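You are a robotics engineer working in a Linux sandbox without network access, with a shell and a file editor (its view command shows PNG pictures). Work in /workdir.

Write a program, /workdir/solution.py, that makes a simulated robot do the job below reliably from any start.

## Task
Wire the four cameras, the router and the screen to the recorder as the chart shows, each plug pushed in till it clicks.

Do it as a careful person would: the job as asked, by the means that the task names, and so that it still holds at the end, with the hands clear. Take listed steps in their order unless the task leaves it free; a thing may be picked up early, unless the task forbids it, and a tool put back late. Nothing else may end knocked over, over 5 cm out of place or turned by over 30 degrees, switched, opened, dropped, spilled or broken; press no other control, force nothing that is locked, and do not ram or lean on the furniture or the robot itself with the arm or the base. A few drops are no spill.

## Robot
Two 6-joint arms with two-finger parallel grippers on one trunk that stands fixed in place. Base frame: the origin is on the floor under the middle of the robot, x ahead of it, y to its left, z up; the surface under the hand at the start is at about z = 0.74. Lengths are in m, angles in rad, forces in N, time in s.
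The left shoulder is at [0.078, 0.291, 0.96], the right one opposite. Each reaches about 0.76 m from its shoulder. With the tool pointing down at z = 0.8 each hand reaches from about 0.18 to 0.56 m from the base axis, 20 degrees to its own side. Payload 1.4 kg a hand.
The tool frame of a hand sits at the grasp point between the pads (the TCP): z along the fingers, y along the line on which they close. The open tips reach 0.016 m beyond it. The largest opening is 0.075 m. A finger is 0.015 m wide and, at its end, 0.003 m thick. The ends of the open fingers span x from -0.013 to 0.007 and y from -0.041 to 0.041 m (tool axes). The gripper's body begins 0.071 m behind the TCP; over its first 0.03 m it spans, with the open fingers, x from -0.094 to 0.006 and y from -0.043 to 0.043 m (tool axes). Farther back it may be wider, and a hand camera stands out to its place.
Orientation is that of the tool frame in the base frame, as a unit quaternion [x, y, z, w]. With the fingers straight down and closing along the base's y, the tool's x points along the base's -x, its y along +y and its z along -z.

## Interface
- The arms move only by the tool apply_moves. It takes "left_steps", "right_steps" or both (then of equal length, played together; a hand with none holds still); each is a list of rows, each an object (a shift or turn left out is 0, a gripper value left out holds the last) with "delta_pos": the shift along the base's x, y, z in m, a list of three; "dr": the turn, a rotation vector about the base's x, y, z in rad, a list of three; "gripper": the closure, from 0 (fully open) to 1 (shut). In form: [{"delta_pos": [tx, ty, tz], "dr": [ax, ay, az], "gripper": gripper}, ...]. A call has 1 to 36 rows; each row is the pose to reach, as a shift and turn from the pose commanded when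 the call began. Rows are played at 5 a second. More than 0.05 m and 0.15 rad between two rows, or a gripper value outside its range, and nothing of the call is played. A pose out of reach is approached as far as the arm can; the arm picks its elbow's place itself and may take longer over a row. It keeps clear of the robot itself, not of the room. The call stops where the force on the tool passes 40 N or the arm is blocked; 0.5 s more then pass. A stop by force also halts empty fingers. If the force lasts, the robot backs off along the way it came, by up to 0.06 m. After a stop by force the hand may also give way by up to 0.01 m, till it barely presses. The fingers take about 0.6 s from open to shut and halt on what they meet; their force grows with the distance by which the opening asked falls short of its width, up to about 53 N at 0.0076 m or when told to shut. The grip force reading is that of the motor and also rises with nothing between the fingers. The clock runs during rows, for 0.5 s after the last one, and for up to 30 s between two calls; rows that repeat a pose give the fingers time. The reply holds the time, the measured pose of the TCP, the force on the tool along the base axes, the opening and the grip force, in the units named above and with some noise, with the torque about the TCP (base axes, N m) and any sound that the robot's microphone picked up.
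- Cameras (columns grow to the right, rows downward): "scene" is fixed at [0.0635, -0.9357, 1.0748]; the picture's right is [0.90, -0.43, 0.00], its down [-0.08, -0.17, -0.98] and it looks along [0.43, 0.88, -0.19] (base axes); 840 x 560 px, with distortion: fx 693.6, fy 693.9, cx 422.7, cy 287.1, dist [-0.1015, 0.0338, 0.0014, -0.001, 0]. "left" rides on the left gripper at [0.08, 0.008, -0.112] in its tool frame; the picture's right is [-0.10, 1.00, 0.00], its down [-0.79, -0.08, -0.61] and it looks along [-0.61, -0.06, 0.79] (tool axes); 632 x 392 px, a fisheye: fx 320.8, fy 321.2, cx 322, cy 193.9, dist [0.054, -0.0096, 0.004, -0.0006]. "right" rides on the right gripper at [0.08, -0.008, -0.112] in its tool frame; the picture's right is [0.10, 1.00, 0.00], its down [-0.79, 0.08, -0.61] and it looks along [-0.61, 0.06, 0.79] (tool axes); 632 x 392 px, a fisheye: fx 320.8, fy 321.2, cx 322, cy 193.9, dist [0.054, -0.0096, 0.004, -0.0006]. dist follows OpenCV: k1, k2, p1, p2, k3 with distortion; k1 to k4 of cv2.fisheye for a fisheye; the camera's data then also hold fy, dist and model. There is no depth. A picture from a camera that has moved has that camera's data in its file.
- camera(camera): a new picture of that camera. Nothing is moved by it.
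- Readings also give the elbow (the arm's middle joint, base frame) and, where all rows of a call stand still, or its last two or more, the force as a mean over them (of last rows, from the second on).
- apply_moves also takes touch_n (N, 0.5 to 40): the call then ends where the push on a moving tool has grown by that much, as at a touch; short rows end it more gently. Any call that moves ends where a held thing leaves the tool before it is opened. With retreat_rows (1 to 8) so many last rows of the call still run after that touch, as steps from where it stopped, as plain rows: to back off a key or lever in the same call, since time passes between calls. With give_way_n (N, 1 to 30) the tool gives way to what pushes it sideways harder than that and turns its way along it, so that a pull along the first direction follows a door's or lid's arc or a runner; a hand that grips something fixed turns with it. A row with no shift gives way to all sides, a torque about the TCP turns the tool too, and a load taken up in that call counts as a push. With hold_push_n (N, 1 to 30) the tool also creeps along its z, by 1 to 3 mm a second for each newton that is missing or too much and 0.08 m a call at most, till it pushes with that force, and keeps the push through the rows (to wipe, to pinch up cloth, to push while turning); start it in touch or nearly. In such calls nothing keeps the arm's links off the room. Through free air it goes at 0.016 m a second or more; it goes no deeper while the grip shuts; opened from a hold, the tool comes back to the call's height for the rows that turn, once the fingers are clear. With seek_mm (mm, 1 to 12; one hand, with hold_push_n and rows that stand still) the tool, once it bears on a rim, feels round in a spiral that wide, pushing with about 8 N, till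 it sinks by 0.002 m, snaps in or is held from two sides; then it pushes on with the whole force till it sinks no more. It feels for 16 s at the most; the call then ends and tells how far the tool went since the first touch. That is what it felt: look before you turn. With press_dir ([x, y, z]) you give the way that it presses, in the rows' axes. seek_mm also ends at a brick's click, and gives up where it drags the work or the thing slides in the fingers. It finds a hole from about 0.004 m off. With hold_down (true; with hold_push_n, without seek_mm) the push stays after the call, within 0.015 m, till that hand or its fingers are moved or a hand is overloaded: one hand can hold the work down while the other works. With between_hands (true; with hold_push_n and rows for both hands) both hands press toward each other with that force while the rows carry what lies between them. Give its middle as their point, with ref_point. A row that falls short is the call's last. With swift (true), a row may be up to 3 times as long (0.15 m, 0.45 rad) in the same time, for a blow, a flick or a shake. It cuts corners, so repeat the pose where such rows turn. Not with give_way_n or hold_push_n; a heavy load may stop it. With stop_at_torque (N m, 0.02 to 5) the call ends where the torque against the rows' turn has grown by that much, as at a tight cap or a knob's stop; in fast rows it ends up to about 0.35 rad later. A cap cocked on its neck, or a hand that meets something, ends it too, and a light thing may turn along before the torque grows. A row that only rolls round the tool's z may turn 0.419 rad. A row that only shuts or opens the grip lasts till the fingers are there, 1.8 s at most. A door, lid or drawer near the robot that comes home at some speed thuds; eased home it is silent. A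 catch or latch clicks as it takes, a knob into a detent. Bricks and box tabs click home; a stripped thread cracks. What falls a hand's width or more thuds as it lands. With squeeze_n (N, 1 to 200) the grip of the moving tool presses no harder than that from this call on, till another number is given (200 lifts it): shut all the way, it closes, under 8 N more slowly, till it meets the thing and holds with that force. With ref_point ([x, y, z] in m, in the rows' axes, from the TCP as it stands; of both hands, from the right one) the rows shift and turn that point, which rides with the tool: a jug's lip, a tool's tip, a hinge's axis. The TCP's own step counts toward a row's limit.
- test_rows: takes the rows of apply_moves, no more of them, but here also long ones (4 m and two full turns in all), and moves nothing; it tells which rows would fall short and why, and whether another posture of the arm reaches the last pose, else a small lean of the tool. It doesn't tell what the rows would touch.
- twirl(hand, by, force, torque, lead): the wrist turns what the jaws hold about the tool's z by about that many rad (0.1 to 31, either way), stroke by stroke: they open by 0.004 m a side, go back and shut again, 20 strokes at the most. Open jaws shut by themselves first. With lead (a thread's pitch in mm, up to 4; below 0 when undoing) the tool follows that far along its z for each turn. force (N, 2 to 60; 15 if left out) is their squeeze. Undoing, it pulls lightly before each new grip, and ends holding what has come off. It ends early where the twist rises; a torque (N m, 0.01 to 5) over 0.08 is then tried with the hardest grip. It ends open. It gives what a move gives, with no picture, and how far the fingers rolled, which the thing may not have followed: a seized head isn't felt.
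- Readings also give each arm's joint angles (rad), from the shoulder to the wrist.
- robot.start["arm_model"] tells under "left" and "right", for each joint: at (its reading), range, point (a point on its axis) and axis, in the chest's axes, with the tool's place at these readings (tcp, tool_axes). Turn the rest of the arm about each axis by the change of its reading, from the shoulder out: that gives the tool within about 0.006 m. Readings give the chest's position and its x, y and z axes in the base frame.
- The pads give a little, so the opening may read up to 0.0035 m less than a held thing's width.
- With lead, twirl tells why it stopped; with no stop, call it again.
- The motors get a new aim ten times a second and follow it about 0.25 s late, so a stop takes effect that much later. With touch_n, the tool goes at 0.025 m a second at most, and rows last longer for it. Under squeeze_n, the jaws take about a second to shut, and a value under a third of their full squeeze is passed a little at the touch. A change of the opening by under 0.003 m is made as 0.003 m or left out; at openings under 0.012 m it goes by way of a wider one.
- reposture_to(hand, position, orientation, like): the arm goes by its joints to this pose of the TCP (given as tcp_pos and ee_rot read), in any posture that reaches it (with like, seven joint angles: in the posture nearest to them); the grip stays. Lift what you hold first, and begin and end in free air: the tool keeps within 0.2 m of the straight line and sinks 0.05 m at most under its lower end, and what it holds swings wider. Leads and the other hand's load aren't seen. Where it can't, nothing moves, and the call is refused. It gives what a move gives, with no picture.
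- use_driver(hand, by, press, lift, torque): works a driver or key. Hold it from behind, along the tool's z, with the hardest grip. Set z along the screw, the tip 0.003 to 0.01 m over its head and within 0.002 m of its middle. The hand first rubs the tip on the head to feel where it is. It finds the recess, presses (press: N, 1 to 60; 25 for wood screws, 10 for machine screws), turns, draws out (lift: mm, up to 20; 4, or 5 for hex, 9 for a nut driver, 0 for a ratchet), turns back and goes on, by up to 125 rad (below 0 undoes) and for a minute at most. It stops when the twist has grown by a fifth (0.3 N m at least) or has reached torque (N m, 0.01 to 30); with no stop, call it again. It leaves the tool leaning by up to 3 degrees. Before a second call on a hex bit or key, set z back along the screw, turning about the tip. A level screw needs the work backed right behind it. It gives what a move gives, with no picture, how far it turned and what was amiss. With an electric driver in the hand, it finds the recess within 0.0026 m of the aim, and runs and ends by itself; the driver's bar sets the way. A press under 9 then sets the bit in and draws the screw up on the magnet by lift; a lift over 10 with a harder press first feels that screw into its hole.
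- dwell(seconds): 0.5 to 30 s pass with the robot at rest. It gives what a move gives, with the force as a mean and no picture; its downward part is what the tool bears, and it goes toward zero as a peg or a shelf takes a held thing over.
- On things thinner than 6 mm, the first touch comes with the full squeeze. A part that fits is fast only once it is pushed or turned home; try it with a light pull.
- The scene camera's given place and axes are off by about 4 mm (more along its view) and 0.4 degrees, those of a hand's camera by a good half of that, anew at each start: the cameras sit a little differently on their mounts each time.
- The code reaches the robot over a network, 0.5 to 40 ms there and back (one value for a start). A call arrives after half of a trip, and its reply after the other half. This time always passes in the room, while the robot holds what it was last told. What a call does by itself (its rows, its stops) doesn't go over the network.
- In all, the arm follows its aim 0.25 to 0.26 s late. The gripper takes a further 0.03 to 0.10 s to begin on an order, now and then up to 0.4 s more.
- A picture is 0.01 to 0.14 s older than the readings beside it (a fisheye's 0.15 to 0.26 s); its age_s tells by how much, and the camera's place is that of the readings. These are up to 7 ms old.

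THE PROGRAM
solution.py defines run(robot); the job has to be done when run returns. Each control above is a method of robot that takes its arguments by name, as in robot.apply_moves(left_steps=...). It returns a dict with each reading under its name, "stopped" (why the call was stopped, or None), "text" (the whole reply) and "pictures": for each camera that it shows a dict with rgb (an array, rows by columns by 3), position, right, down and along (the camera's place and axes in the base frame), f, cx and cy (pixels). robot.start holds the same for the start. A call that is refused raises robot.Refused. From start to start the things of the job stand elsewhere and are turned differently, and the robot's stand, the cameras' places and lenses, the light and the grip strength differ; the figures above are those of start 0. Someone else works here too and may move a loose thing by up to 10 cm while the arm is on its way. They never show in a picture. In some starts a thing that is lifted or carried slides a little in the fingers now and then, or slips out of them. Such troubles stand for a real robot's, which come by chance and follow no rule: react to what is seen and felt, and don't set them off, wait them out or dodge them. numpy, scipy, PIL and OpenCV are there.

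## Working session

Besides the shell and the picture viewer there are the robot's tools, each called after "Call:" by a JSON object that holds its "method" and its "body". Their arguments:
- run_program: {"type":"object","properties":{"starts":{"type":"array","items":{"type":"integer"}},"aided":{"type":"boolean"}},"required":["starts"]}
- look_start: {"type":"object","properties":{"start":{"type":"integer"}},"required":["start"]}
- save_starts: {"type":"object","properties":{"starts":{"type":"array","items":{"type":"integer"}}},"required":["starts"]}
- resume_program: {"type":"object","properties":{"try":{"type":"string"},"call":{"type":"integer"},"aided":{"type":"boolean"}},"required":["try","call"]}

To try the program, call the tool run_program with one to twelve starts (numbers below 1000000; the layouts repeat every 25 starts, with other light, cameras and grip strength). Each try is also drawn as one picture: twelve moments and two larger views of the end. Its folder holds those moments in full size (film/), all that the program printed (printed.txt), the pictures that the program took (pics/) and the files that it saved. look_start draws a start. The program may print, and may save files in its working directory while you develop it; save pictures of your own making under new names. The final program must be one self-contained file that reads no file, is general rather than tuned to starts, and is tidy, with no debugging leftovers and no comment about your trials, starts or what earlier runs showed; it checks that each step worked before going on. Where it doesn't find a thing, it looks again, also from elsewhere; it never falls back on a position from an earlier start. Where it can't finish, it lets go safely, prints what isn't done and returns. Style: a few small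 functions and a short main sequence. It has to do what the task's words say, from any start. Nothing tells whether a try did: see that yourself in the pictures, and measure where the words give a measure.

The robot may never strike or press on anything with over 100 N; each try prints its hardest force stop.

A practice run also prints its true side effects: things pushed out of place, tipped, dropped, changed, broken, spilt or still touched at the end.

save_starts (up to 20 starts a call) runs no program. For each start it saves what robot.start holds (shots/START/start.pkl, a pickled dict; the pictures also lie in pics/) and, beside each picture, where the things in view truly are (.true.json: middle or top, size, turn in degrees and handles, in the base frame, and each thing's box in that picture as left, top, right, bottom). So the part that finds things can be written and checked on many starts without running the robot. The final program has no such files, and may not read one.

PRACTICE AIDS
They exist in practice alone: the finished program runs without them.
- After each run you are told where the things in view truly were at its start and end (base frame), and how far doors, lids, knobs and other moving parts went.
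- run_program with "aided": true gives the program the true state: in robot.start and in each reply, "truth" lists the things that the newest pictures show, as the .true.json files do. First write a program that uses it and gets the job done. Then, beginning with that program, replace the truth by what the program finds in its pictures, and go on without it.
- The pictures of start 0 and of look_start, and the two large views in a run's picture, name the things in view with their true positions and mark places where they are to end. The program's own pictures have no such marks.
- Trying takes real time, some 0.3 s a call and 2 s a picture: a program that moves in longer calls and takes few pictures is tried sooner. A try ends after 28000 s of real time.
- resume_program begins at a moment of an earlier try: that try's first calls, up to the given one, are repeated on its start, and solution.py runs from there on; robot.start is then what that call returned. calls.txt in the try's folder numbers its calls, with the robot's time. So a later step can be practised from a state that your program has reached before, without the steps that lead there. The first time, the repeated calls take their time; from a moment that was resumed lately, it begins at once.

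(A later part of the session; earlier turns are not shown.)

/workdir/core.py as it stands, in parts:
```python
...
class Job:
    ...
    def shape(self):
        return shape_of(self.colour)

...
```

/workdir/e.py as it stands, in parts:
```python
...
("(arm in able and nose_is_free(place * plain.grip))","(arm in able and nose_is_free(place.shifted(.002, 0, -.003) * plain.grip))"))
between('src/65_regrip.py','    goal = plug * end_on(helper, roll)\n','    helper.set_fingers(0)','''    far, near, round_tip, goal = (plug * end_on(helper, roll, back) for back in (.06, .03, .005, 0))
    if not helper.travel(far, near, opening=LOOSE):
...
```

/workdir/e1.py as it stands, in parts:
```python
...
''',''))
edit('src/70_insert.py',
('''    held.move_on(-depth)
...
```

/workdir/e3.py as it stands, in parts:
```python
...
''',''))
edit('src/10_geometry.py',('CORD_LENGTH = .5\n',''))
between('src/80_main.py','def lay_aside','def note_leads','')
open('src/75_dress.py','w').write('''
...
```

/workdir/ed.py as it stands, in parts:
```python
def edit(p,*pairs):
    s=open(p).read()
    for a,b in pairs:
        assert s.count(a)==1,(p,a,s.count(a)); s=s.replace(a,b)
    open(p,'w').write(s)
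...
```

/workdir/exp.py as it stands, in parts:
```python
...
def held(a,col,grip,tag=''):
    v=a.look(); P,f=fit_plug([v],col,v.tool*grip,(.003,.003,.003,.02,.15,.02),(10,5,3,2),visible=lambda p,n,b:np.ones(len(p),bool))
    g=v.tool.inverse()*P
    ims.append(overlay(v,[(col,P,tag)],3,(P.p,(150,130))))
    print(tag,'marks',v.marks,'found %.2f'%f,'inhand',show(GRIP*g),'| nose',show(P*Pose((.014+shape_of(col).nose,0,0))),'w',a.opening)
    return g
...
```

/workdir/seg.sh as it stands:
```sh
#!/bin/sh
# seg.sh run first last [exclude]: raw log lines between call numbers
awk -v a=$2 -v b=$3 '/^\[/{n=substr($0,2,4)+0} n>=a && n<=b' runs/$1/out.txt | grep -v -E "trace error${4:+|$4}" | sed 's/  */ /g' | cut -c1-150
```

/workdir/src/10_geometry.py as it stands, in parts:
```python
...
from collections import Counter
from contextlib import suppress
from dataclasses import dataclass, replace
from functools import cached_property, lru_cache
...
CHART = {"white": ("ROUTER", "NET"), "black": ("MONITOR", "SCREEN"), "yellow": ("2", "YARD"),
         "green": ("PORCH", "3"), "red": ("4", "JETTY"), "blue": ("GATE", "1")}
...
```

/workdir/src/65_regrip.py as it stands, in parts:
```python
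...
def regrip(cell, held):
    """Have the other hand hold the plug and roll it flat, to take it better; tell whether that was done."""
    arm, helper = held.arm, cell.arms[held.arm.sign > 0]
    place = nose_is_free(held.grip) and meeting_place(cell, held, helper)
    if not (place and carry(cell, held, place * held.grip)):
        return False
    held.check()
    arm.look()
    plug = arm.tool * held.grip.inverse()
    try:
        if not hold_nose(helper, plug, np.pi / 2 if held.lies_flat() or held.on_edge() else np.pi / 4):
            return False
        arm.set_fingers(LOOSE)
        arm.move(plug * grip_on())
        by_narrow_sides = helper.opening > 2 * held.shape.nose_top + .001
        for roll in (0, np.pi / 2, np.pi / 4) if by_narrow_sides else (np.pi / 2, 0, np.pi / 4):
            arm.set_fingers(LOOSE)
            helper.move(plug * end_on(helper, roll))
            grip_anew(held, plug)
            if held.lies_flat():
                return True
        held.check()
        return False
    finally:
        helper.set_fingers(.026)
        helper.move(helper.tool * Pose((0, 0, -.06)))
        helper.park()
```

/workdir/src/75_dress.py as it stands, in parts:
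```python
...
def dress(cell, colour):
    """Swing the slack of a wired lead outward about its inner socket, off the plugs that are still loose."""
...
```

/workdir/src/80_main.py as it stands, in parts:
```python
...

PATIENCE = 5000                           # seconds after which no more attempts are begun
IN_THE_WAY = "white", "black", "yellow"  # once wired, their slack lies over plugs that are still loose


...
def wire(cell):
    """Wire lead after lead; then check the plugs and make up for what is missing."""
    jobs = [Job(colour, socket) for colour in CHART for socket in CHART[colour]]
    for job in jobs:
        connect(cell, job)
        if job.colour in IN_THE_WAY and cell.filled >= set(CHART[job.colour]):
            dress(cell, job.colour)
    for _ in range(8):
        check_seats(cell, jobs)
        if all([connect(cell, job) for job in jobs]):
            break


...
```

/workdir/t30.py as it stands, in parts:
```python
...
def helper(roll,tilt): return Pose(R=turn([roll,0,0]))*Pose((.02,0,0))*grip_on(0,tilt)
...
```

View /workdir/tmp/b.png

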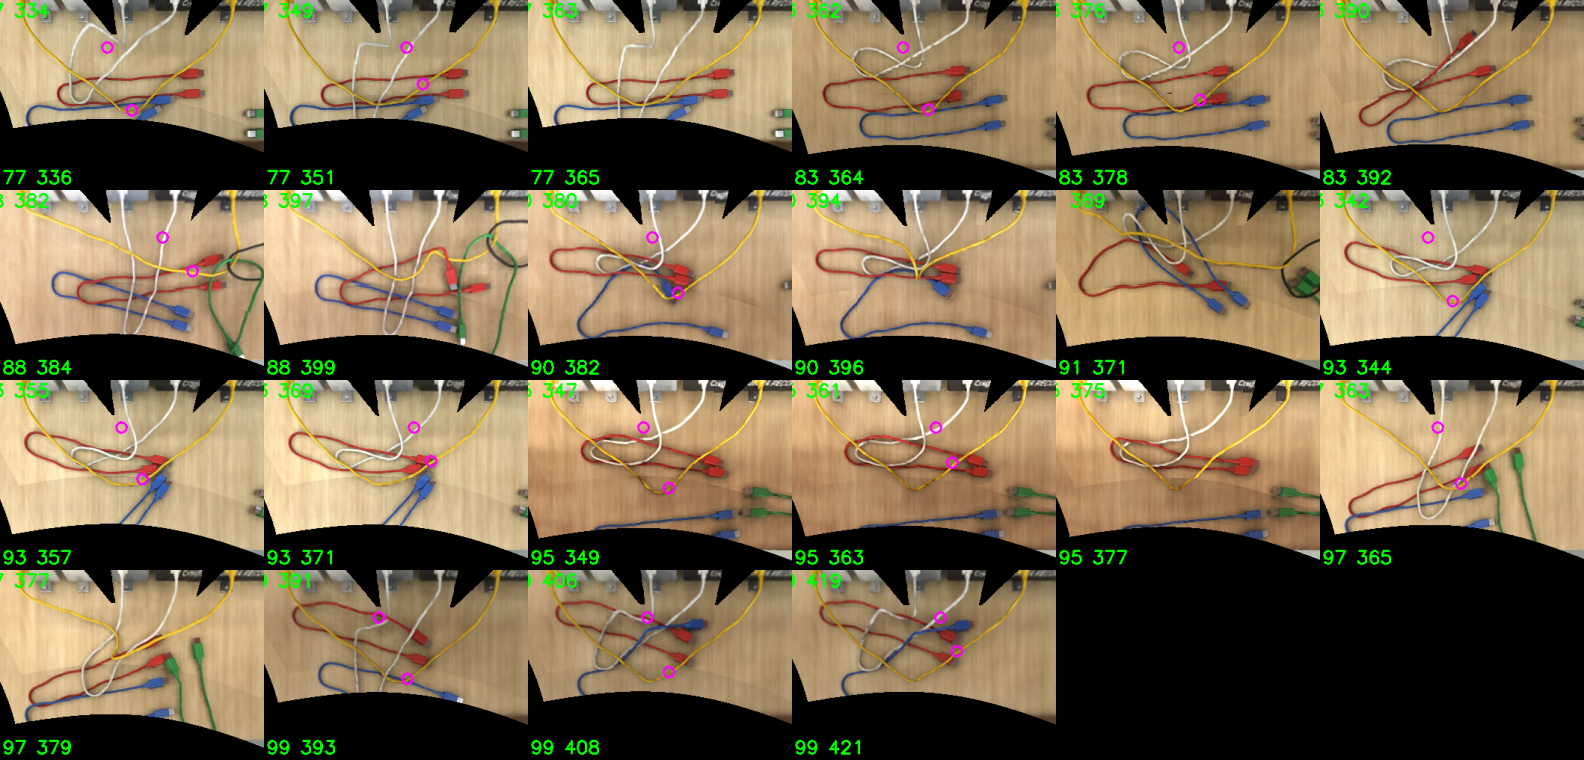

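View /workdir/tmp/a.png

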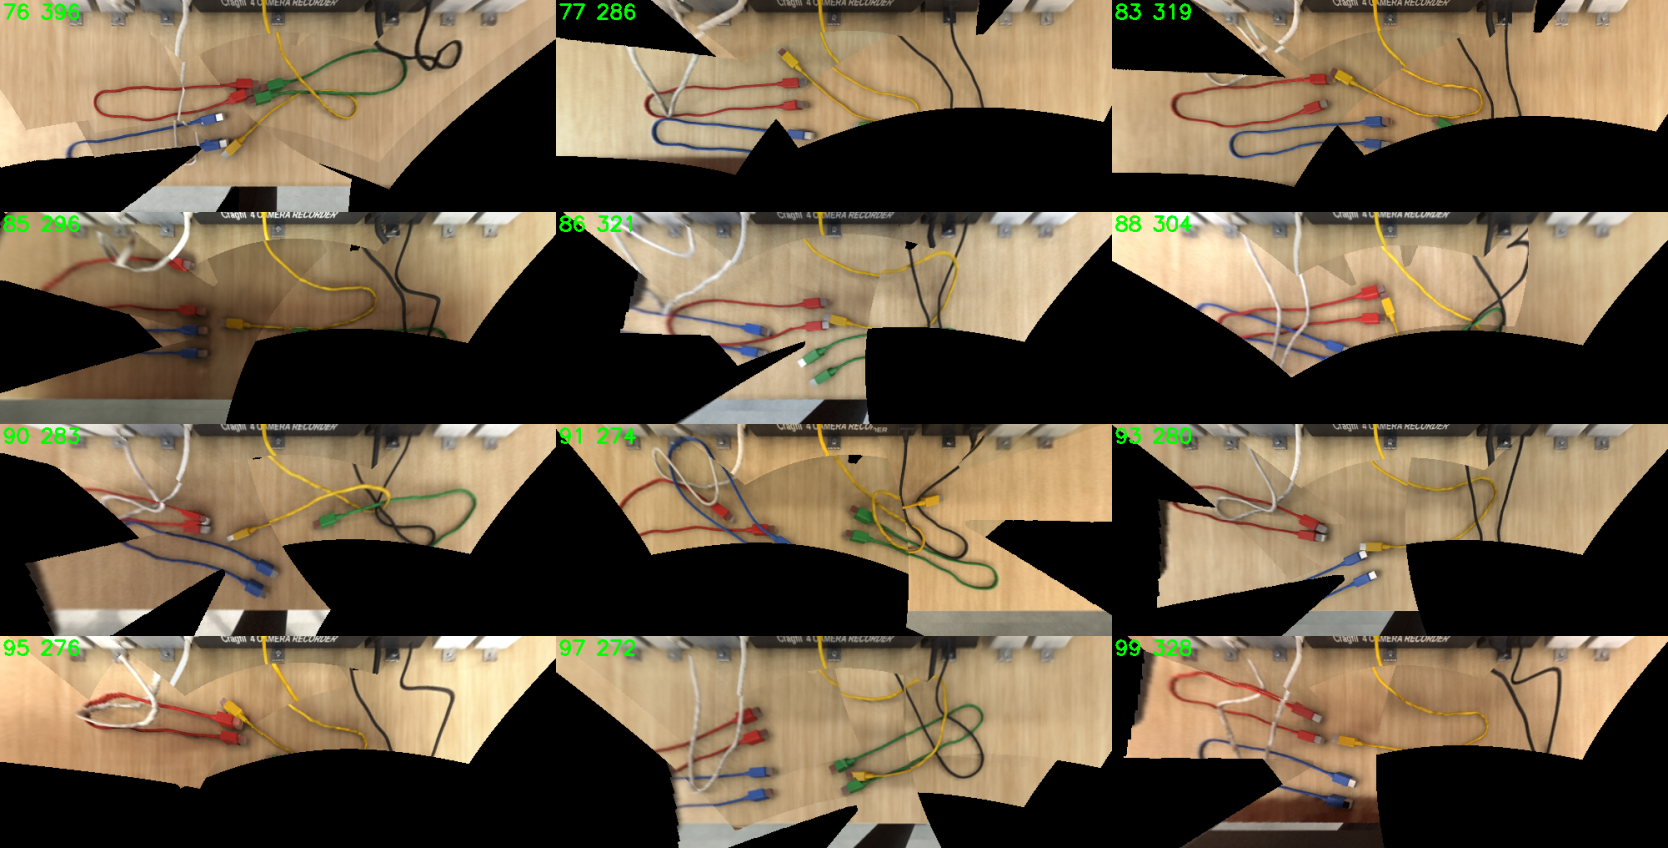

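```bash
cd /workdir && ./seg.sh 028_start85 296 375 "spot|push|slip" | cut -c1-130; echo; ./seg.sh 028_start86 345 415 "spot|push|slip"| cut -c1-130; echo;  ./seg.sh 028_start76 290 355 "spot|push|slip"| cut -c1-130
```

```text
[ 296 454.1] PLUGGED 2
[ 296 454.1] ===== 5 ('yellow', 'YARD') {} resume at 295
[ 298 456.7] grasp l at [-181. 75.] 84 q0.91 D 0 t0.25 l0 w-0.3 o37 leeway 0.07 room 0.072 hazard 0.2
[ 301 465.7] grasp l at [-181. 75.] 83 q0.84 D 0 t0.25 l0 w-0.3 o37 leeway 0.09 room 0.071 hazard 0.0
[ 303 468.3] refined [-181.7 74.5 7. ] ypr[83.4 4.3 -0.1] 0.76 marks 5
[ 305 472.1] shut 0.015 55.9 pad [ 0.8 0. -1.8] tilt 0.25 tipz -0.3
[ 310 477.5] measure 0.67 [-0.4 1.1 -0.8] [0.1 1.5 0. ] pad [ 1.2 -1. -0.9] tilt 0.28
[ 310 477.5] meet [-171.2 99. 126.3] ypr[-89.3 -23.2 0.2] width 15.0 pad [ 1.2 -1. -0.9] tilt 0.28
[ 325 502.3] nose True 7.0 [31.9 1.8 1.9]
[ 330 508.4] measure 0.72 [-0.2 -1.2 -0.5] [-0. -1.6 0.2] pad [-2.5 0.2 -3.4] tilt 0.72
[ 332 512.5] anew 15.0 [-0.4 -1.1 -1.5]
[ 335 519.1] REGRIP True
[ 341 525.9] measure 0.48 [-0.2 -0. -1.9] [ 0.3 8.8 -0.3] pad [-0.1 0. 1.9] tilt 0.91
[ 341 525.9] FAILED YARD
[ 341 525.9] way down [-124.3 76.9 18.5] -17 room 41
[ 345 531.8] way down [-124.3 76.9 18.5] -17 room 41
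[ 350 540.5] let go 14.9 [-122.5 75.4 54.4]
[ 350 540.5] laid [-116.7 73.5 42.6] ypr[-17.4 18.7 -0.6]
[ 356 547.3] grasp l at [-98. 99.] -57 q0.81 D 0 t0.76 l0 w0 o34 leeway 0.71 room 0.033 hazard 0.9
[ 358 550.7] grasp l at [-98. 100.] -52 q0.67 D 0 t0.76 l0 w0 o34 leeway 0.69 room 0.033 hazard 0.0
[ 360 554.5] refined [-100.4 102.5 12.5] ypr[-52.9 -5.2 14.1] 0.53 marks 4
[ 362 558.1] shut 0.0192 56.4 pad [ 0.3 -0. -3.8] tilt 0.76 tipz 1.7
[ 363 559.9] meet [-90.4 99.4 126.9] ypr[-89.2 -23.3 0.2] width 19.2 pad [ 0.3 -0. -3.8] tilt 0.76
[ 373 576.1] nose True 11.2 [32.2 1.3 0.6]

[ 345 523.9] let go 15.0 [-106.5 64.9 53.8]
[ 345 523.9] laid [-105.3 62.1 38.7] ypr[-68.7 0.1 0.2]
[ 348 532.6] grasp l at [-98. 72.] -34 q0.94 D 0 t0.76 l0 w0 o34 leeway 0.95 room 0.036 hazard 1.4
[ 350 535.8] grasp l at [-99. 71.] -34 q0.77 D 0 t0.76 l0 w0 o34 leeway 0.93 room 0.037 hazard 0.0
[ 352 539.6] refined [-99.2 72.2 7.6] ypr[-31.8 -2. 5.5] 0.47 marks 3
[ 355 544.8] shut 0.018 49.9 pad [ 3.4 -0. 0.6] tilt 0.76 tipz 1.2
[ 356 546.5] meet [-112.4 89.2 129.6] ypr[-90.2 -22.6 0.5] width 18.0 pad [ 3.4 -0. 0.6] tilt 0.76
[ 367 563.7] nose True 12.8 [31.3 -1.3 0.3]
[ 372 570.4] measure 0.67 [ 0.8 -1.9 2.3] [0. 2.8 0.1] pad [-0.5 3.1 -0.9] tilt 0.81
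[ 374 574.5] anew 19.1 [-0.3 -2.3 0.6]
[ 377 580.0] measure 0.61 [-0.7 4. -2.1] [ 0.1 -3.1 -0. ] pad [-0.4 -5.7 1.8] tilt 0.70
[ 379 584.2] anew 12.2 [ 0.8 4.7 -3.5]
[ 382 588.5] measure 0.56 [1.1 2.3 4.4] [ 0. 0.3 -0. ] pad [-0.4 1.8 -8.2] tilt 0.76
[ 384 592.6] anew 19.4 [1. 1.4 2. ]
[ 387 599.3] REGRIP False
[ 387 599.3] FAILED YARD
[ 387 599.3] way down [-88.3 289.4 18.5] -17 room 41
[ 391 605.7] way down [-87.4 341.2 18.5] -34 room 37
[ 397 616.3] let go 19.3 [-83.2 342.3 55.9]
[ 397 616.3] laid [-77.7 338.5 45.9] ypr[-34.2 9.4 0.6]
[ 409 631.2] grasp l at [-75. 340.] -13 q0.69 D 0 t0.76 l0 w0 o34 leeway 0.51 room 0.049 hazard 0.0
[ 411 634.3] grasp l at [-76. 339.] -12 q0.84 D 0 t0.76 l0 w0 o34 leeway 0.50 room 0.051 hazard 0.0
[ 413 638.3] refined [-77.6 339.3 9.1] ypr[-12.1 -1.3 2. ] 0.59 marks 5

[ 291 437.6] grasp r at [-167. -147.] 80 q0.56 IND -110 t0.25 l0 w0 o22 leeway 0.51 room 0.087 hazard 6.0
[ 293 443.9] grasp r at [-168. -147.] 82 q0.69 IND -110 t0.25 l0 w0 o22 leeway 0.50 room 0.088 hazard 4.3
[ 296 449.9] shut 0.0026 54.0 pad [-109.9 6.3 -1.3] tilt 0.25 tipz -1.0
[ 297 452.3] way down [-152.2 -138.5 20.1] 52 room 27
[ 302 459.5] way down [-218.9 -155.3 20.1] 69 room 23
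[ 308 469.9] let go 2.3 [-218.3 -156.3 53.3]
[ 308 469.9] laid [-182.2 -49.1 43.9] ypr[74.8 -0.5 -0.3]
[ 310 473.8] grasp r at [-178. -44.] 64 q0.88 D -4 t0.68 l0 w0 o34 leeway 0.39 room 0.090 hazard 0.6
[ 312 477.7] grasp r at [-178. -44.] 62 q0.63 D -4 t0.68 l0 w0 o34 leeway 0.38 room 0.090 hazard 0.0
[ 314 480.8] refined [-178.2 -44.8 7.4] ypr[61.1 -8.5 1.4] 0.40 marks 9
[ 316 484.6] shut 0.0122 54.3 pad [-4.5 -0. -0.1] tilt 0.68 tipz -0.7
[ 317 486.4] meet [-186.4 -58.9 125.9] ypr[ 90.4 -23. -0.1] width 12.2 pad [-4.5 -0. -0.1] tilt 0.68
[ 327 502.5] nose True 10.4 [30.8 0.5 2.4]
[ 332 510.5] measure 0.62 [-0.8 0.4 -2.6] [ 0. -2.2 0.1] pad [0.1 1.7 1.7] tilt 0.72
[ 334 514.6] anew 15.1 [2. 0.4 2.1]
[ 337 523.1] REGRIP True
[ 343 530.1] measure 0.71 [-1.5 0.7 -5.2] [-0.2 -2.5 0.3] pad [ 1.7 -0.7 5.2] tilt 0.72
[ 343 530.1] FAILED 2
[ 343 530.1] way down [-204.4 -18.6 18.5] 69 room 55
[ 345 532.5] way down [-84.4 6.4 18.5] 69 room 34
[ 351 542.5] let go 15.0 [-78.2 7.4 56.8]
[ 351 542.5] laid [-77. 11.7 41.9] ypr[69.1 6.8 -1.1]
```

```bash
cd /workdir && mkdir -p old && mv src/75_dress.py old/ && python3 - <<'E'
from ed import *
edit('src/10_geometry.py',('from contextlib import suppress\n',''))
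edit('src/80_main.py',('''PATIENCE = 5000                           # seconds after which no more attempts are begun
IN_THE_WAY = "white", "black", "yellow"  # once wired, their slack lies over plugs that are still loose
''','''PATIENCE = 5000  # seconds after which no more attempts are begun
'''),('''        if job.colour in IN_THE_WAY and cell.filled >= set(CHART[job.colour]):
            dress(cell, job.colour)
''',''))
edit('src/65_regrip.py',('''        by_narrow_sides = helper.opening > 2 * held.shape.nose_top + .001
        for roll in (0, np.pi / 2, np.pi / 4) if by_narrow_sides else (np.pi / 2, 0, np.pi / 4):
''','''        likely = 0 if helper.opening > 2 * held.shape.nose_top + .001 else np.pi / 2
        for roll in (likely, np.pi / 2 - likely, likely, np.pi / 4):
'''))
open('src/70_insert.py','a').write('\n\n')
E
sh build.sh; python3 -c "import tracer"; echo 1800 > tmp/limit
```

```text
(no output)
```

Call:
{"method": "run_program", "body": {"starts": [102,110,111,113,115,116,118,120,122,124,101,108]}}

```text
start 102: the program crashed; ended at 0 s after 0 calls; force stops 0; side effects: none; picture: runs/029_start102/film.png
truly, at the start (base frame, m): blue lead middle [0.224, 0.17, 0.743]; blue plug middle [0.188, 0.023, 0.746], turned 174.0 degrees; blue plug middle [0.228, 0.019, 0.746], turned 174.0 degrees; yellow lead middle [0.261, -0.312, 0.744]; yellow plug middle [0.29, -0.163, 0.746], turned -19.0 degrees; yellow plug middle [0.322, -0.177, 0.746], turned -13.0 degrees; green lead middle [0.227, -0.254, 0.743]; green plug middle [0.203, -0.104, 0.746], turned 2.0 degrees; green plug middle [0.243, -0.106, 0.746], turned -4.0 degrees; red lead middle [0.291, 0.183, 0.743]; red plug middle [0.28, 0.033, 0.746], turned -177.0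 degrees; red plug middle [0.32, 0.035, 0.746], turned -177.0 degrees; white lead middle [0.364, 0.238, 0.743]; white plug middle [0.361, 0.087, 0.746], turned -174.0 degrees; white plug middle [0.401, 0.091, 0.746], turned -174.0 degrees; black lead middle [0.344, -0.177, 0.743]
truly, at the end (base frame, m): blue lead middle [0.224, 0.17, 0.743]; blue plug middle [0.188, 0.023, 0.746], turned 174.0 degrees; blue plug middle [0.228, 0.019, 0.746], turned 174.0 degrees; yellow lead middle [0.261, -0.312, 0.744]; yellow plug middle [0.29, -0.163, 0.746], turned -19.0 degrees; yellow plug middle [0.322, -0.177, 0.746], turned -13.0 degrees; green lead middle [0.227, -0.254, 0.743]; green plug middle [0.203, -0.104, 0.746], turned 2.0 degrees; green plug middle [0.243, -0.106, 0.746], turned -4.0 degrees; red lead middle [0.291, 0.183, 0.743]; red plug middle [0.28, 0.033, 0.746], turned -177.0 degrees; red plug middle [0.32, 0.035, 0.746], turned -177.0 degrees; white lead middle [0.364, 0.238, 0.743]; white plug middle [0.361, 0.087, 0.746], turned -174.0 degrees; white plug middle [0.401, 0.091, 0.746], turned -174.0 degrees; black lead middle [0.344, -0.177, 0.743]
Traceback (most recent call last):
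  File "solution.py", line 3, in run
    def run(robot): tracer.main(robot)
                    ~~~~~~~~~~~^^^^^^^
  File "/workdir/tracer.py", line 30, in main
    f=core.connect; g=core.check_seats; d=core.dress; count=[0]; skip=set()
                                          ^^^^^^^^^^
AttributeError: module 'core' has no attribute 'dress'

start 110: the program crashed; ended at 0 s after 0 calls; force stops 0; side effects: none; picture: runs/029_start110/film.png
truly, at the start (base frame, m): blue lead middle [0.288, 0.261, 0.743]; blue plug middle [0.266, 0.111, 0.746], turned 179.0 degrees; blue plug middle [0.306, 0.111, 0.746], turned 179.0 degrees; yellow lead middle [0.354, -0.243, 0.743]; yellow plug middle [0.334, -0.094, 0.746], turned 0.0 degrees; yellow plug middle [0.374, -0.094, 0.746], turned 0.0 degrees; green lead middle [0.288, -0.229, 0.743]; green plug middle [0.26, -0.081, 0.746], turned 3.0 degrees; green plug middle [0.3, -0.079, 0.746], turned 3.0 degrees; red lead middle [0.36, 0.263, 0.744]; red plug middle [0.341, 0.113, 0.746], turned -180.0 degrees; red plug middle [0.381, 0.114, 0.746], turned -179.0 degrees; white lead middle [0.378, 0.14, 0.743]; white plug middle [0.36, -0.01, 0.746], turned -179.0 degrees; white plug middle [0.4, -0.009, 0.746], turned -179.0 degrees; black lead middle [0.444, -0.242, 0.743]
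truly, at the end (base frame, m): blue lead middle [0.288, 0.261, 0.743]; blue plug middle [0.266, 0.111, 0.746], turned 179.0 degrees; blue plug middle [0.306, 0.111, 0.746], turned 179.0 degrees; yellow lead middle [0.354, -0.243, 0.743]; yellow plug middle [0.334, -0.094, 0.746], turned 0.0 degrees; yellow plug middle [0.374, -0.094, 0.746], turned 0.0 degrees; green lead middle [0.288, -0.229, 0.743]; green plug middle [0.26, -0.081, 0.746], turned 3.0 degrees; green plug middle [0.3, -0.079, 0.746], turned 3.0 degrees; red lead middle [0.36, 0.263, 0.744]; red plug middle [0.341, 0.113, 0.746], turned -180.0 degrees; red plug middle [0.381, 0.114, 0.746], turned -179.0 degrees; white lead middle [0.378, 0.14, 0.743]; white plug middle [0.36, -0.01, 0.746], turned -179.0 degrees; white plug middle [0.4, -0.009, 0.746], turned -179.0 degrees; black lead middle [0.444, -0.242, 0.743]
Traceback (most recent call last):
  File "solution.py", line 3, in run
    def run(robot): tracer.main(robot)
                    ~~~~~~~~~~~^^^^^^^
  File "/workdir/tracer.py", line 30, in main
    f=core.connect; g=core.check_seats; d=core.dress; count=[0]; skip=set()
                                          ^^^^^^^^^^
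AttributeError: module 'core' has no attribute 'dress'

start 111: the program crashed; ended at 0 s after 0 calls; force stops 0; side effects: none; picture: runs/029_start111/film.png
truly, at the start (base frame, m): blue lead middle [0.313, 0.198, 0.743]; blue plug middle [0.268, 0.054, 0.746], turned 170.0 degrees; blue plug middle [0.307, 0.047, 0.746], turned 170.0 degrees; yellow lead middle [0.36, -0.293, 0.744]; yellow plug middle [0.334, -0.144, 0.746], turned 0.0 degrees; yellow plug middle [0.374, -0.144, 0.746], turned 1.0 degrees; green lead middle [0.288, -0.206, 0.743]; green plug middle [0.228, -0.076, 0.746], turned 32.0 degrees; green plug middle [0.262, -0.055, 0.746], turned 32.0 degrees; red lead middle [0.323, 0.089, 0.744]; red plug middle [0.315, -0.06, 0.746], turned -175.0 degrees; red plug middle [0.355, -0.057, 0.746], turned -175.0 degrees; white lead middle [0.422, 0.118, 0.743]; white plug middle [0.392, -0.029, 0.746], turned 176.0 degrees; white plug middle [0.432, -0.032, 0.746], turned 176.0 degrees; black lead middle [0.417, -0.317, 0.744]
truly, at the end (base frame, m): blue lead middle [0.313, 0.198, 0.743]; blue plug middle [0.268, 0.054, 0.746], turned 170.0 degrees; blue plug middle [0.307, 0.047, 0.746], turned 170.0 degrees; yellow lead middle [0.36, -0.293, 0.744]; yellow plug middle [0.334, -0.144, 0.746], turned 0.0 degrees; yellow plug middle [0.374, -0.144, 0.746], turned 1.0 degrees; green lead middle [0.288, -0.206, 0.743]; green plug middle [0.228, -0.076, 0.746], turned 32.0 degrees; green plug middle [0.262, -0.055, 0.746], turned 32.0 degrees; red lead middle [0.323, 0.089, 0.744]; red plug middle [0.315, -0.06, 0.746], turned -175.0 degrees; red plug middle [0.355, -0.057, 0.746], turned -175.0 degrees; white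 lead middle [0.422, 0.118, 0.743]; white plug middle [0.392, -0.029, 0.746], turned 176.0 degrees; white plug middle [0.432, -0.032, 0.746], turned 176.0 degrees; black lead middle [0.417, -0.317, 0.744]
Traceback (most recent call last):
  File "solution.py", line 3, in run
    def run(robot): tracer.main(robot)
                    ~~~~~~~~~~~^^^^^^^
  File "/workdir/tracer.py", line 30, in main
    f=core.connect; g=core.check_seats; d=core.dress; count=[0]; skip=set()
                                          ^^^^^^^^^^
AttributeError: module 'core' has no attribute 'dress'

start 113: the program crashed; ended at 0 s after 0 calls; force stops 0; side effects: none; picture: runs/029_start113/film.png
truly, at the start (base frame, m): blue lead middle [0.36, 0.2, 0.743]; blue plug middle [0.295, 0.063, 0.746], turned 157.0 degrees; blue plug middle [0.329, 0.054, 0.747], turned 159.0 degrees; yellow lead middle [0.398, -0.251, 0.746]; yellow plug middle [0.385, -0.104, 0.746], turned -5.0 degrees; yellow plug middle [0.418, -0.101, 0.746], turned -4.0 degrees; green lead middle [0.392, -0.267, 0.745]; green plug middle [0.303, -0.148, 0.746], turned 26.0 degrees; green plug middle [0.336, -0.125, 0.747], turned 29.0 degrees; red lead middle [0.375, 0.14, 0.745]; red plug middle [0.378, -0.008, 0.746], turned -176.0 degrees; red plug middle [0.416, -0.007, 0.746], turned -172.0 degrees; white lead middle [0.501, 0.217, 0.743]; white plug middle [0.466, 0.075, 0.746], turned 165.0 degrees; white plug middle [0.505, 0.064, 0.746], turned 165.0 degrees; black lead middle [0.437, -0.243, 0.746]
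truly, at the end (base frame, m): blue lead middle [0.36, 0.2, 0.743]; blue plug middle [0.295, 0.063, 0.746], turned 157.0 degrees; blue plug middle [0.329, 0.054, 0.747], turned 159.0 degrees; yellow lead middle [0.398, -0.251, 0.746]; yellow plug middle [0.385, -0.104, 0.746], turned -5.0 degrees; yellow plug middle [0.418, -0.101, 0.746], turned -4.0 degrees; green lead middle [0.392, -0.267, 0.745]; green plug middle [0.303, -0.148, 0.746], turned 26.0 degrees; green plug middle [0.336, -0.125, 0.747], turned 29.0 degrees; red lead middle [0.375, 0.14, 0.745]; red plug middle [0.378, -0.008, 0.746], turned -176.0 degrees; red plug middle [0.416, -0.007, 0.746], turned -172.0 degrees; white lead middle [0.501, 0.217, 0.743]; white plug middle [0.466, 0.075, 0.746], turned 165.0 degrees; white plug middle [0.505, 0.064, 0.746], turned 165.0 degrees; black lead middle [0.437, -0.243, 0.746]
Traceback (most recent call last):
  File "solution.py", line 3, in run
    def run(robot): tracer.main(robot)
                    ~~~~~~~~~~~^^^^^^^
  File "/workdir/tracer.py", line 30, in main
    f=core.connect; g=core.check_seats; d=core.dress; count=[0]; skip=set()
                                          ^^^^^^^^^^
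AttributeError: module 'core' has no attribute 'dress'

start 115: the program crashed; ended at 0 s after 0 calls; force stops 0; side effects: none; picture: runs/029_start115/film.png
truly, at the start (base frame, m): blue lead middle [0.345, 0.082, 0.743]; blue plug middle [0.278, -0.048, 0.746], turned 152.0 degrees; blue plug middle [0.313, -0.067, 0.746], turned 152.0 degrees; yellow lead middle [0.404, -0.294, 0.744]; yellow plug middle [0.384, -0.145, 0.746], turned 0.0 degrees; yellow plug middle [0.424, -0.144, 0.746], turned 0.0 degrees; green lead middle [0.359, -0.37, 0.744]; green plug middle [0.29, -0.232, 0.746], turned 22.0 degrees; green plug middle [0.324, -0.228, 0.746], turned 19.0 degrees; red lead middle [0.427, 0.201, 0.743]; red plug middle [0.387, 0.056, 0.746], turned 171.0 degrees; red plug middle [0.425, 0.05, 0.747], turned 173.0 degrees; white lead middle [0.459, 0.095, 0.744]; white plug middle [0.441, -0.053, 0.746], turned 178.0 degrees; white plug middle [0.481, -0.055, 0.746], turned 178.0 degrees; black lead middle [0.495, -0.323, 0.743]
truly, at the end (base frame, m): blue lead middle [0.345, 0.082, 0.743]; blue plug middle [0.278, -0.048, 0.746], turned 152.0 degrees; blue plug middle [0.313, -0.067, 0.746], turned 152.0 degrees; yellow lead middle [0.404, -0.294, 0.744]; yellow plug middle [0.384, -0.145, 0.746], turned 0.0 degrees; yellow plug middle [0.424, -0.144, 0.746], turned 0.0 degrees; green lead middle [0.359, -0.37, 0.744]; green plug middle [0.29, -0.232, 0.746], turned 22.0 degrees; green plug middle [0.324, -0.228, 0.746], turned 19.0 degrees; red lead middle [0.427, 0.201, 0.743]; red plug middle [0.387, 0.056, 0.746], turned 171.0 degrees; red plug middle [0.425, 0.05, 0.747], turned 173.0 degrees; white lead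 middle [0.459, 0.095, 0.744]; white plug middle [0.441, -0.053, 0.746], turned 178.0 degrees; white plug middle [0.481, -0.055, 0.746], turned 178.0 degrees; black lead middle [0.495, -0.323, 0.743]
Traceback (most recent call last):
  File "solution.py", line 3, in run
    def run(robot): tracer.main(robot)
                    ~~~~~~~~~~~^^^^^^^
  File "/workdir/tracer.py", line 30, in main
    f=core.connect; g=core.check_seats; d=core.dress; count=[0]; skip=set()
                                          ^^^^^^^^^^
AttributeError: module 'core' has no attribute 'dress'

start 116: the program crashed; ended at 0 s after 0 calls; force stops 0; side effects: none; picture: runs/029_start116/film.png
truly, at the start (base frame, m): blue lead middle [0.406, 0.018, 0.746]; blue plug middle [0.302, -0.09, 0.746], turned 148.0 degrees; blue plug middle [0.336, -0.111, 0.746], turned 148.0 degrees; yellow lead middle [0.498, -0.424, 0.744]; yellow plug middle [0.482, -0.274, 0.746], turned -2.0 degrees; yellow plug middle [0.522, -0.275, 0.746], turned -2.0 degrees; green lead middle [0.363, -0.335, 0.743]; green plug middle [0.366, -0.184, 0.746], turned -8.0 degrees; green plug middle [0.405, -0.19, 0.746], turned -8.0 degrees; red lead middle [0.338, 0.137, 0.743]; red plug middle [0.373, -0.01, 0.746], turned -159.0 degrees; red plug middle [0.41, 0.004, 0.746], turned -159.0 degrees; white lead middle [0.467, 0.037, 0.743]; white plug middle [0.403, -0.094, 0.746], turned 152.0 degrees; white plug middle [0.438, -0.113, 0.746], turned 152.0 degrees; black lead middle [0.487, -0.341, 0.743]
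truly, at the end (base frame, m): blue lead middle [0.406, 0.018, 0.746]; blue plug middle [0.302, -0.09, 0.746], turned 148.0 degrees; blue plug middle [0.336, -0.111, 0.746], turned 148.0 degrees; yellow lead middle [0.498, -0.424, 0.744]; yellow plug middle [0.482, -0.274, 0.746], turned -2.0 degrees; yellow plug middle [0.522, -0.275, 0.746], turned -2.0 degrees; green lead middle [0.363, -0.335, 0.743]; green plug middle [0.366, -0.184, 0.746], turned -8.0 degrees; green plug middle [0.405, -0.19, 0.746], turned -8.0 degrees; red lead middle [0.338, 0.137, 0.743]; red plug middle [0.373, -0.01, 0.746], turned -159.0 degrees; red plug middle [0.41, 0.004, 0.746], turned -159.0 degrees; white lead middle [0.467, 0.037, 0.743]; white plug middle [0.403, -0.094, 0.746], turned 152.0 degrees; white plug middle [0.438, -0.113, 0.746], turned 152.0 degrees; black lead middle [0.487, -0.341, 0.743]
Traceback (most recent call last):
  File "solution.py", line 3, in run
    def run(robot): tracer.main(robot)
                    ~~~~~~~~~~~^^^^^^^
  File "/workdir/tracer.py", line 30, in main
    f=core.connect; g=core.check_seats; d=core.dress; count=[0]; skip=set()
                                          ^^^^^^^^^^
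AttributeError: module 'core' has no attribute 'dress'

start 118: the program crashed; ended at 0 s after 0 calls; force stops 0; side effects: none; picture: runs/029_start118/film.png
truly, at the start (base frame, m): blue lead middle [0.25, 0.15, 0.742]; blue plug middle [0.292, 0.005, 0.746], turned -156.0 degrees; blue plug middle [0.329, 0.022, 0.746], turned -156.0 degrees; yellow lead middle [0.404, -0.243, 0.743]; yellow plug middle [0.384, -0.094, 0.746], turned 0.0 degrees; yellow plug middle [0.424, -0.094, 0.746], turned 0.0 degrees; green lead middle [0.284, -0.266, 0.743]; green plug middle [0.3, -0.116, 0.746], turned -14.0 degrees; green plug middle [0.338, -0.125, 0.746], turned -14.0 degrees; red lead middle [0.446, 0.221, 0.743]; red plug middle [0.371, 0.093, 0.746], turned 163.0 degrees; red plug middle [0.416, 0.07, 0.747], turned 162.0 degrees; white lead middle [0.455, 0.139, 0.744]; white plug middle [0.431, -0.011, 0.746], turned -179.0 degrees; white plug middle [0.471, -0.01, 0.746], turned 177.0 degrees; black lead middle [0.497, -0.272, 0.743]
truly, at the end (base frame, m): blue lead middle [0.25, 0.15, 0.742]; blue plug middle [0.292, 0.005, 0.746], turned -156.0 degrees; blue plug middle [0.329, 0.022, 0.746], turned -156.0 degrees; yellow lead middle [0.404, -0.243, 0.743]; yellow plug middle [0.384, -0.094, 0.746], turned 0.0 degrees; yellow plug middle [0.424, -0.094, 0.746], turned 0.0 degrees; green lead middle [0.284, -0.266, 0.743]; green plug middle [0.3, -0.116, 0.746], turned -14.0 degrees; green plug middle [0.338, -0.125, 0.746], turned -14.0 degrees; red lead middle [0.446, 0.221, 0.743]; red plug middle [0.371, 0.093, 0.746], turned 163.0 degrees; red plug middle [0.416, 0.07, 0.747], turned 162.0 degrees; white lead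 middle [0.455, 0.139, 0.744]; white plug middle [0.431, -0.011, 0.746], turned -179.0 degrees; white plug middle [0.471, -0.01, 0.746], turned 177.0 degrees; black lead middle [0.497, -0.272, 0.743]
Traceback (most recent call last):
  File "solution.py", line 3, in run
    def run(robot): tracer.main(robot)
                    ~~~~~~~~~~~^^^^^^^
  File "/workdir/tracer.py", line 30, in main
    f=core.connect; g=core.check_seats; d=core.dress; count=[0]; skip=set()
                                          ^^^^^^^^^^
AttributeError: module 'core' has no attribute 'dress'

start 120: the program crashed; ended at 0 s after 0 calls; force stops 0; side effects: none; picture: runs/029_start120/film.png
truly, at the start (base frame, m): blue lead middle [0.215, 0.019, 0.743]; blue plug middle [0.211, -0.132, 0.746], turned -174.0 degrees; blue plug middle [0.251, -0.127, 0.746], turned -174.0 degrees; yellow lead middle [0.381, -0.397, 0.745]; yellow plug middle [0.345, -0.255, 0.746], turned 7.0 degrees; yellow plug middle [0.374, -0.244, 0.746], turned 1.0 degrees; green lead middle [0.293, -0.343, 0.743]; green plug middle [0.254, -0.195, 0.746], turned 8.0 degrees; green plug middle [0.295, -0.195, 0.746], turned 7.0 degrees; red lead middle [0.377, 0.032, 0.744]; red plug middle [0.333, -0.113, 0.746], turned 169.0 degrees; red plug middle [0.369, -0.118, 0.746], turned 178.0 degrees; white lead middle [0.424, 0.013, 0.744]; white plug middle [0.428, -0.138, 0.746], turned -176.0 degrees; white plug middle [0.464, -0.131, 0.746], turned -170.0 degrees; black lead middle [0.42, -0.453, 0.743]
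truly, at the end (base frame, m): blue lead middle [0.215, 0.019, 0.743]; blue plug middle [0.211, -0.132, 0.746], turned -174.0 degrees; blue plug middle [0.251, -0.127, 0.746], turned -174.0 degrees; yellow lead middle [0.381, -0.397, 0.745]; yellow plug middle [0.345, -0.255, 0.746], turned 7.0 degrees; yellow plug middle [0.374, -0.244, 0.746], turned 1.0 degrees; green lead middle [0.293, -0.343, 0.743]; green plug middle [0.254, -0.195, 0.746], turned 8.0 degrees; green plug middle [0.295, -0.195, 0.746], turned 7.0 degrees; red lead middle [0.377, 0.032, 0.744]; red plug middle [0.333, -0.113, 0.746], turned 169.0 degrees; red plug middle [0.369, -0.118, 0.746], turned 178.0 degrees; white lead middle [0.424, 0.013, 0.744]; white plug middle [0.428, -0.138, 0.746], turned -176.0 degrees; white plug middle [0.464, -0.131, 0.746], turned -170.0 degrees; black lead middle [0.42, -0.453, 0.743]
Traceback (most recent call last):
  File "solution.py", line 3, in run
    def run(robot): tracer.main(robot)
                    ~~~~~~~~~~~^^^^^^^
  File "/workdir/tracer.py", line 30, in main
    f=core.connect; g=core.check_seats; d=core.dress; count=[0]; skip=set()
                                          ^^^^^^^^^^
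AttributeError: module 'core' has no attribute 'dress'

start 122: the program crashed; ended at 0 s after 0 calls; force stops 0; side effects: none; picture: runs/029_start122/film.png
truly, at the start (base frame, m): blue lead middle [0.297, 0.241, 0.744]; blue plug middle [0.284, 0.09, 0.746], turned -177.0 degrees; blue plug middle [0.324, 0.093, 0.746], turned -177.0 degrees; yellow lead middle [0.442, -0.311, 0.744]; yellow plug middle [0.384, -0.179, 0.746], turned 13.0 degrees; yellow plug middle [0.415, -0.157, 0.746], turned 16.0 degrees; green lead middle [0.383, -0.204, 0.743]; green plug middle [0.303, -0.08, 0.746], turned 23.0 degrees; green plug middle [0.336, -0.058, 0.746], turned 26.0 degrees; red lead middle [0.353, 0.247, 0.743]; red plug middle [0.386, 0.101, 0.746], turned -161.0 degrees; red plug middle [0.424, 0.114, 0.746], turned -159.0 degrees; white lead middle [0.462, 0.166, 0.743]; white plug middle [0.461, 0.013, 0.746], turned -164.0 degrees; white plug middle [0.5, 0.024, 0.746], turned -164.0 degrees; black lead middle [0.497, -0.215, 0.743]
truly, at the end (base frame, m): blue lead middle [0.297, 0.241, 0.744]; blue plug middle [0.284, 0.09, 0.746], turned -177.0 degrees; blue plug middle [0.324, 0.093, 0.746], turned -177.0 degrees; yellow lead middle [0.442, -0.311, 0.744]; yellow plug middle [0.384, -0.179, 0.746], turned 13.0 degrees; yellow plug middle [0.415, -0.157, 0.746], turned 16.0 degrees; green lead middle [0.383, -0.204, 0.743]; green plug middle [0.303, -0.08, 0.746], turned 23.0 degrees; green plug middle [0.336, -0.058, 0.746], turned 26.0 degrees; red lead middle [0.353, 0.247, 0.743]; red plug middle [0.386, 0.101, 0.746], turned -161.0 degrees; red plug middle [0.424, 0.114, 0.746], turned -159.0 degrees; white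 lead middle [0.462, 0.166, 0.743]; white plug middle [0.461, 0.013, 0.746], turned -164.0 degrees; white plug middle [0.5, 0.024, 0.746], turned -164.0 degrees; black lead middle [0.497, -0.215, 0.743]
Traceback (most recent call last):
  File "solution.py", line 3, in run
    def run(robot): tracer.main(robot)
                    ~~~~~~~~~~~^^^^^^^
  File "/workdir/tracer.py", line 30, in main
    f=core.connect; g=core.check_seats; d=core.dress; count=[0]; skip=set()
                                          ^^^^^^^^^^
AttributeError: module 'core' has no attribute 'dress'

start 124: the program crashed; ended at 0 s after 0 calls; force stops 0; side effects: none; picture: runs/029_start124/film.png
truly, at the start (base frame, m): blue lead middle [0.248, 0.137, 0.743]; blue plug middle [0.176, 0.005, 0.746], turned 159.0 degrees; blue plug middle [0.213, -0.009, 0.746], turned 159.0 degrees; yellow lead middle [0.304, -0.293, 0.743]; yellow plug middle [0.284, -0.144, 0.746], turned 0.0 degrees; yellow plug middle [0.324, -0.144, 0.746], turned 0.0 degrees; green lead middle [0.221, -0.36, 0.743]; green plug middle [0.213, -0.209, 0.746], turned -5.0 degrees; green plug middle [0.253, -0.212, 0.746], turned -5.0 degrees; red lead middle [0.334, 0.198, 0.744]; red plug middle [0.286, 0.056, 0.746], turned 171.0 degrees; red plug middle [0.323, 0.046, 0.746], turned 171.0 degrees; white lead middle [0.363, 0.189, 0.745]; white plug middle [0.383, 0.047, 0.746], turned -161.0 degrees; white plug middle [0.414, 0.043, 0.746], turned -166.0 degrees; black lead middle [0.373, -0.311, 0.743]
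truly, at the end (base frame, m): blue lead middle [0.248, 0.137, 0.743]; blue plug middle [0.176, 0.005, 0.746], turned 159.0 degrees; blue plug middle [0.213, -0.009, 0.746], turned 159.0 degrees; yellow lead middle [0.304, -0.293, 0.743]; yellow plug middle [0.284, -0.144, 0.746], turned 0.0 degrees; yellow plug middle [0.324, -0.144, 0.746], turned 0.0 degrees; green lead middle [0.221, -0.36, 0.743]; green plug middle [0.213, -0.209, 0.746], turned -5.0 degrees; green plug middle [0.253, -0.212, 0.746], turned -5.0 degrees; red lead middle [0.334, 0.198, 0.744]; red plug middle [0.286, 0.056, 0.746], turned 171.0 degrees; red plug middle [0.323, 0.046, 0.746], turned 171.0 degrees; white lead middle [0.363, 0.189, 0.745]; white plug middle [0.383, 0.047, 0.746], turned -161.0 degrees; white plug middle [0.414, 0.043, 0.746], turned -166.0 degrees; black lead middle [0.373, -0.311, 0.743]
Traceback (most recent call last):
  File "solution.py", line 3, in run
    def run(robot): tracer.main(robot)
                    ~~~~~~~~~~~^^^^^^^
  File "/workdir/tracer.py", line 30, in main
    f=core.connect; g=core.check_seats; d=core.dress; count=[0]; skip=set()
                                          ^^^^^^^^^^
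AttributeError: module 'core' has no attribute 'dress'

start 101: the program crashed; ended at 0 s after 0 calls; force stops 0; side effects: none; picture: runs/029_start101/film.png
truly, at the start (base frame, m): blue lead middle [0.255, 0.177, 0.743]; blue plug middle [0.262, 0.026, 0.746], turned -170.0 degrees; blue plug middle [0.301, 0.033, 0.746], turned -170.0 degrees; yellow lead middle [0.291, -0.381, 0.743]; yellow plug middle [0.328, -0.235, 0.746], turned -20.0 degrees; yellow plug middle [0.345, -0.244, 0.746], turned -13.0 degrees; green lead middle [0.378, -0.262, 0.748]; green plug middle [0.292, -0.142, 0.746], turned 28.0 degrees; green plug middle [0.327, -0.122, 0.746], turned 30.0 degrees; red lead middle [0.34, 0.11, 0.743]; red plug middle [0.325, -0.04, 0.746], turned -178.0 degrees; red plug middle [0.365, -0.039, 0.746], turned -178.0 degrees; white lead middle [0.446, 0.135, 0.743]; white plug middle [0.429, -0.01, 0.746], turned 172.0 degrees; white plug middle [0.468, -0.016, 0.746], turned 172.0 degrees; black lead middle [0.399, -0.277, 0.743]
truly, at the end (base frame, m): blue lead middle [0.255, 0.177, 0.743]; blue plug middle [0.262, 0.026, 0.746], turned -170.0 degrees; blue plug middle [0.301, 0.033, 0.746], turned -170.0 degrees; yellow lead middle [0.291, -0.381, 0.743]; yellow plug middle [0.328, -0.235, 0.746], turned -20.0 degrees; yellow plug middle [0.345, -0.244, 0.746], turned -13.0 degrees; green lead middle [0.378, -0.262, 0.748]; green plug middle [0.292, -0.142, 0.746], turned 28.0 degrees; green plug middle [0.327, -0.122, 0.746], turned 30.0 degrees; red lead middle [0.34, 0.11, 0.743]; red plug middle [0.325, -0.04, 0.746], turned -178.0 degrees; red plug middle [0.365, -0.039, 0.746], turned -178.0 degrees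; white lead middle [0.446, 0.135, 0.743]; white plug middle [0.429, -0.01, 0.746], turned 172.0 degrees; white plug middle [0.468, -0.016, 0.746], turned 172.0 degrees; black lead middle [0.399, -0.277, 0.743]
Traceback (most recent call last):
  File "solution.py", line 3, in run
    def run(robot): tracer.main(robot)
                    ~~~~~~~~~~~^^^^^^^
  File "/workdir/tracer.py", line 30, in main
    f=core.connect; g=core.check_seats; d=core.dress; count=[0]; skip=set()
                                          ^^^^^^^^^^
AttributeError: module 'core' has no attribute 'dress'

start 108: the program crashed; ended at 0 s after 0 calls; force stops 0; side effects: none; picture: runs/029_start108/film.png
truly, at the start (base frame, m): blue lead middle [0.295, 0.03, 0.743]; blue plug middle [0.26, -0.117, 0.746], turned 174.0 degrees; blue plug middle [0.3, -0.121, 0.746], turned 174.0 degrees; yellow lead middle [0.359, -0.434, 0.743]; yellow plug middle [0.34, -0.285, 0.746], turned 0.0 degrees; yellow plug middle [0.38, -0.285, 0.746], turned 0.0 degrees; green lead middle [0.22, -0.376, 0.743]; green plug middle [0.255, -0.229, 0.746], turned -21.0 degrees; green plug middle [0.293, -0.244, 0.746], turned -21.0 degrees; red lead middle [0.395, 0.134, 0.743]; red plug middle [0.338, -0.006, 0.746], turned 165.0 degrees; red plug middle [0.376, -0.016, 0.746], turned 165.0 degrees; white lead middle [0.462, 0.035, 0.744]; white plug middle [0.419, -0.102, 0.746], turned 158.0 degrees; white plug middle [0.456, -0.117, 0.746], turned 158.0 degrees; black lead middle [0.409, -0.358, 0.743]
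truly, at the end (base frame, m): blue lead middle [0.295, 0.03, 0.743]; blue plug middle [0.26, -0.117, 0.746], turned 174.0 degrees; blue plug middle [0.3, -0.121, 0.746], turned 174.0 degrees; yellow lead middle [0.359, -0.434, 0.743]; yellow plug middle [0.34, -0.285, 0.746], turned 0.0 degrees; yellow plug middle [0.38, -0.285, 0.746], turned 0.0 degrees; green lead middle [0.22, -0.376, 0.743]; green plug middle [0.255, -0.229, 0.746], turned -21.0 degrees; green plug middle [0.293, -0.244, 0.746], turned -21.0 degrees; red lead middle [0.395, 0.134, 0.743]; red plug middle [0.338, -0.006, 0.746], turned 165.0 degrees; red plug middle [0.376, -0.016, 0.746], turned 165.0 degrees; white lead middle [0.462, 0.035, 0.744]; white plug middle [0.419, -0.102, 0.746], turned 158.0 degrees; white plug middle [0.456, -0.117, 0.746], turned 158.0 degrees; black lead middle [0.409, -0.358, 0.743]
Traceback (most recent call last):
  File "solution.py", line 3, in run
    def run(robot): tracer.main(robot)
                    ~~~~~~~~~~~^^^^^^^
  File "/workdir/tracer.py", line 30, in main
    f=core.connect; g=core.check_seats; d=core.dress; count=[0]; skip=set()
                                          ^^^^^^^^^^
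AttributeError: module 'core' has no attribute 'dress'
```

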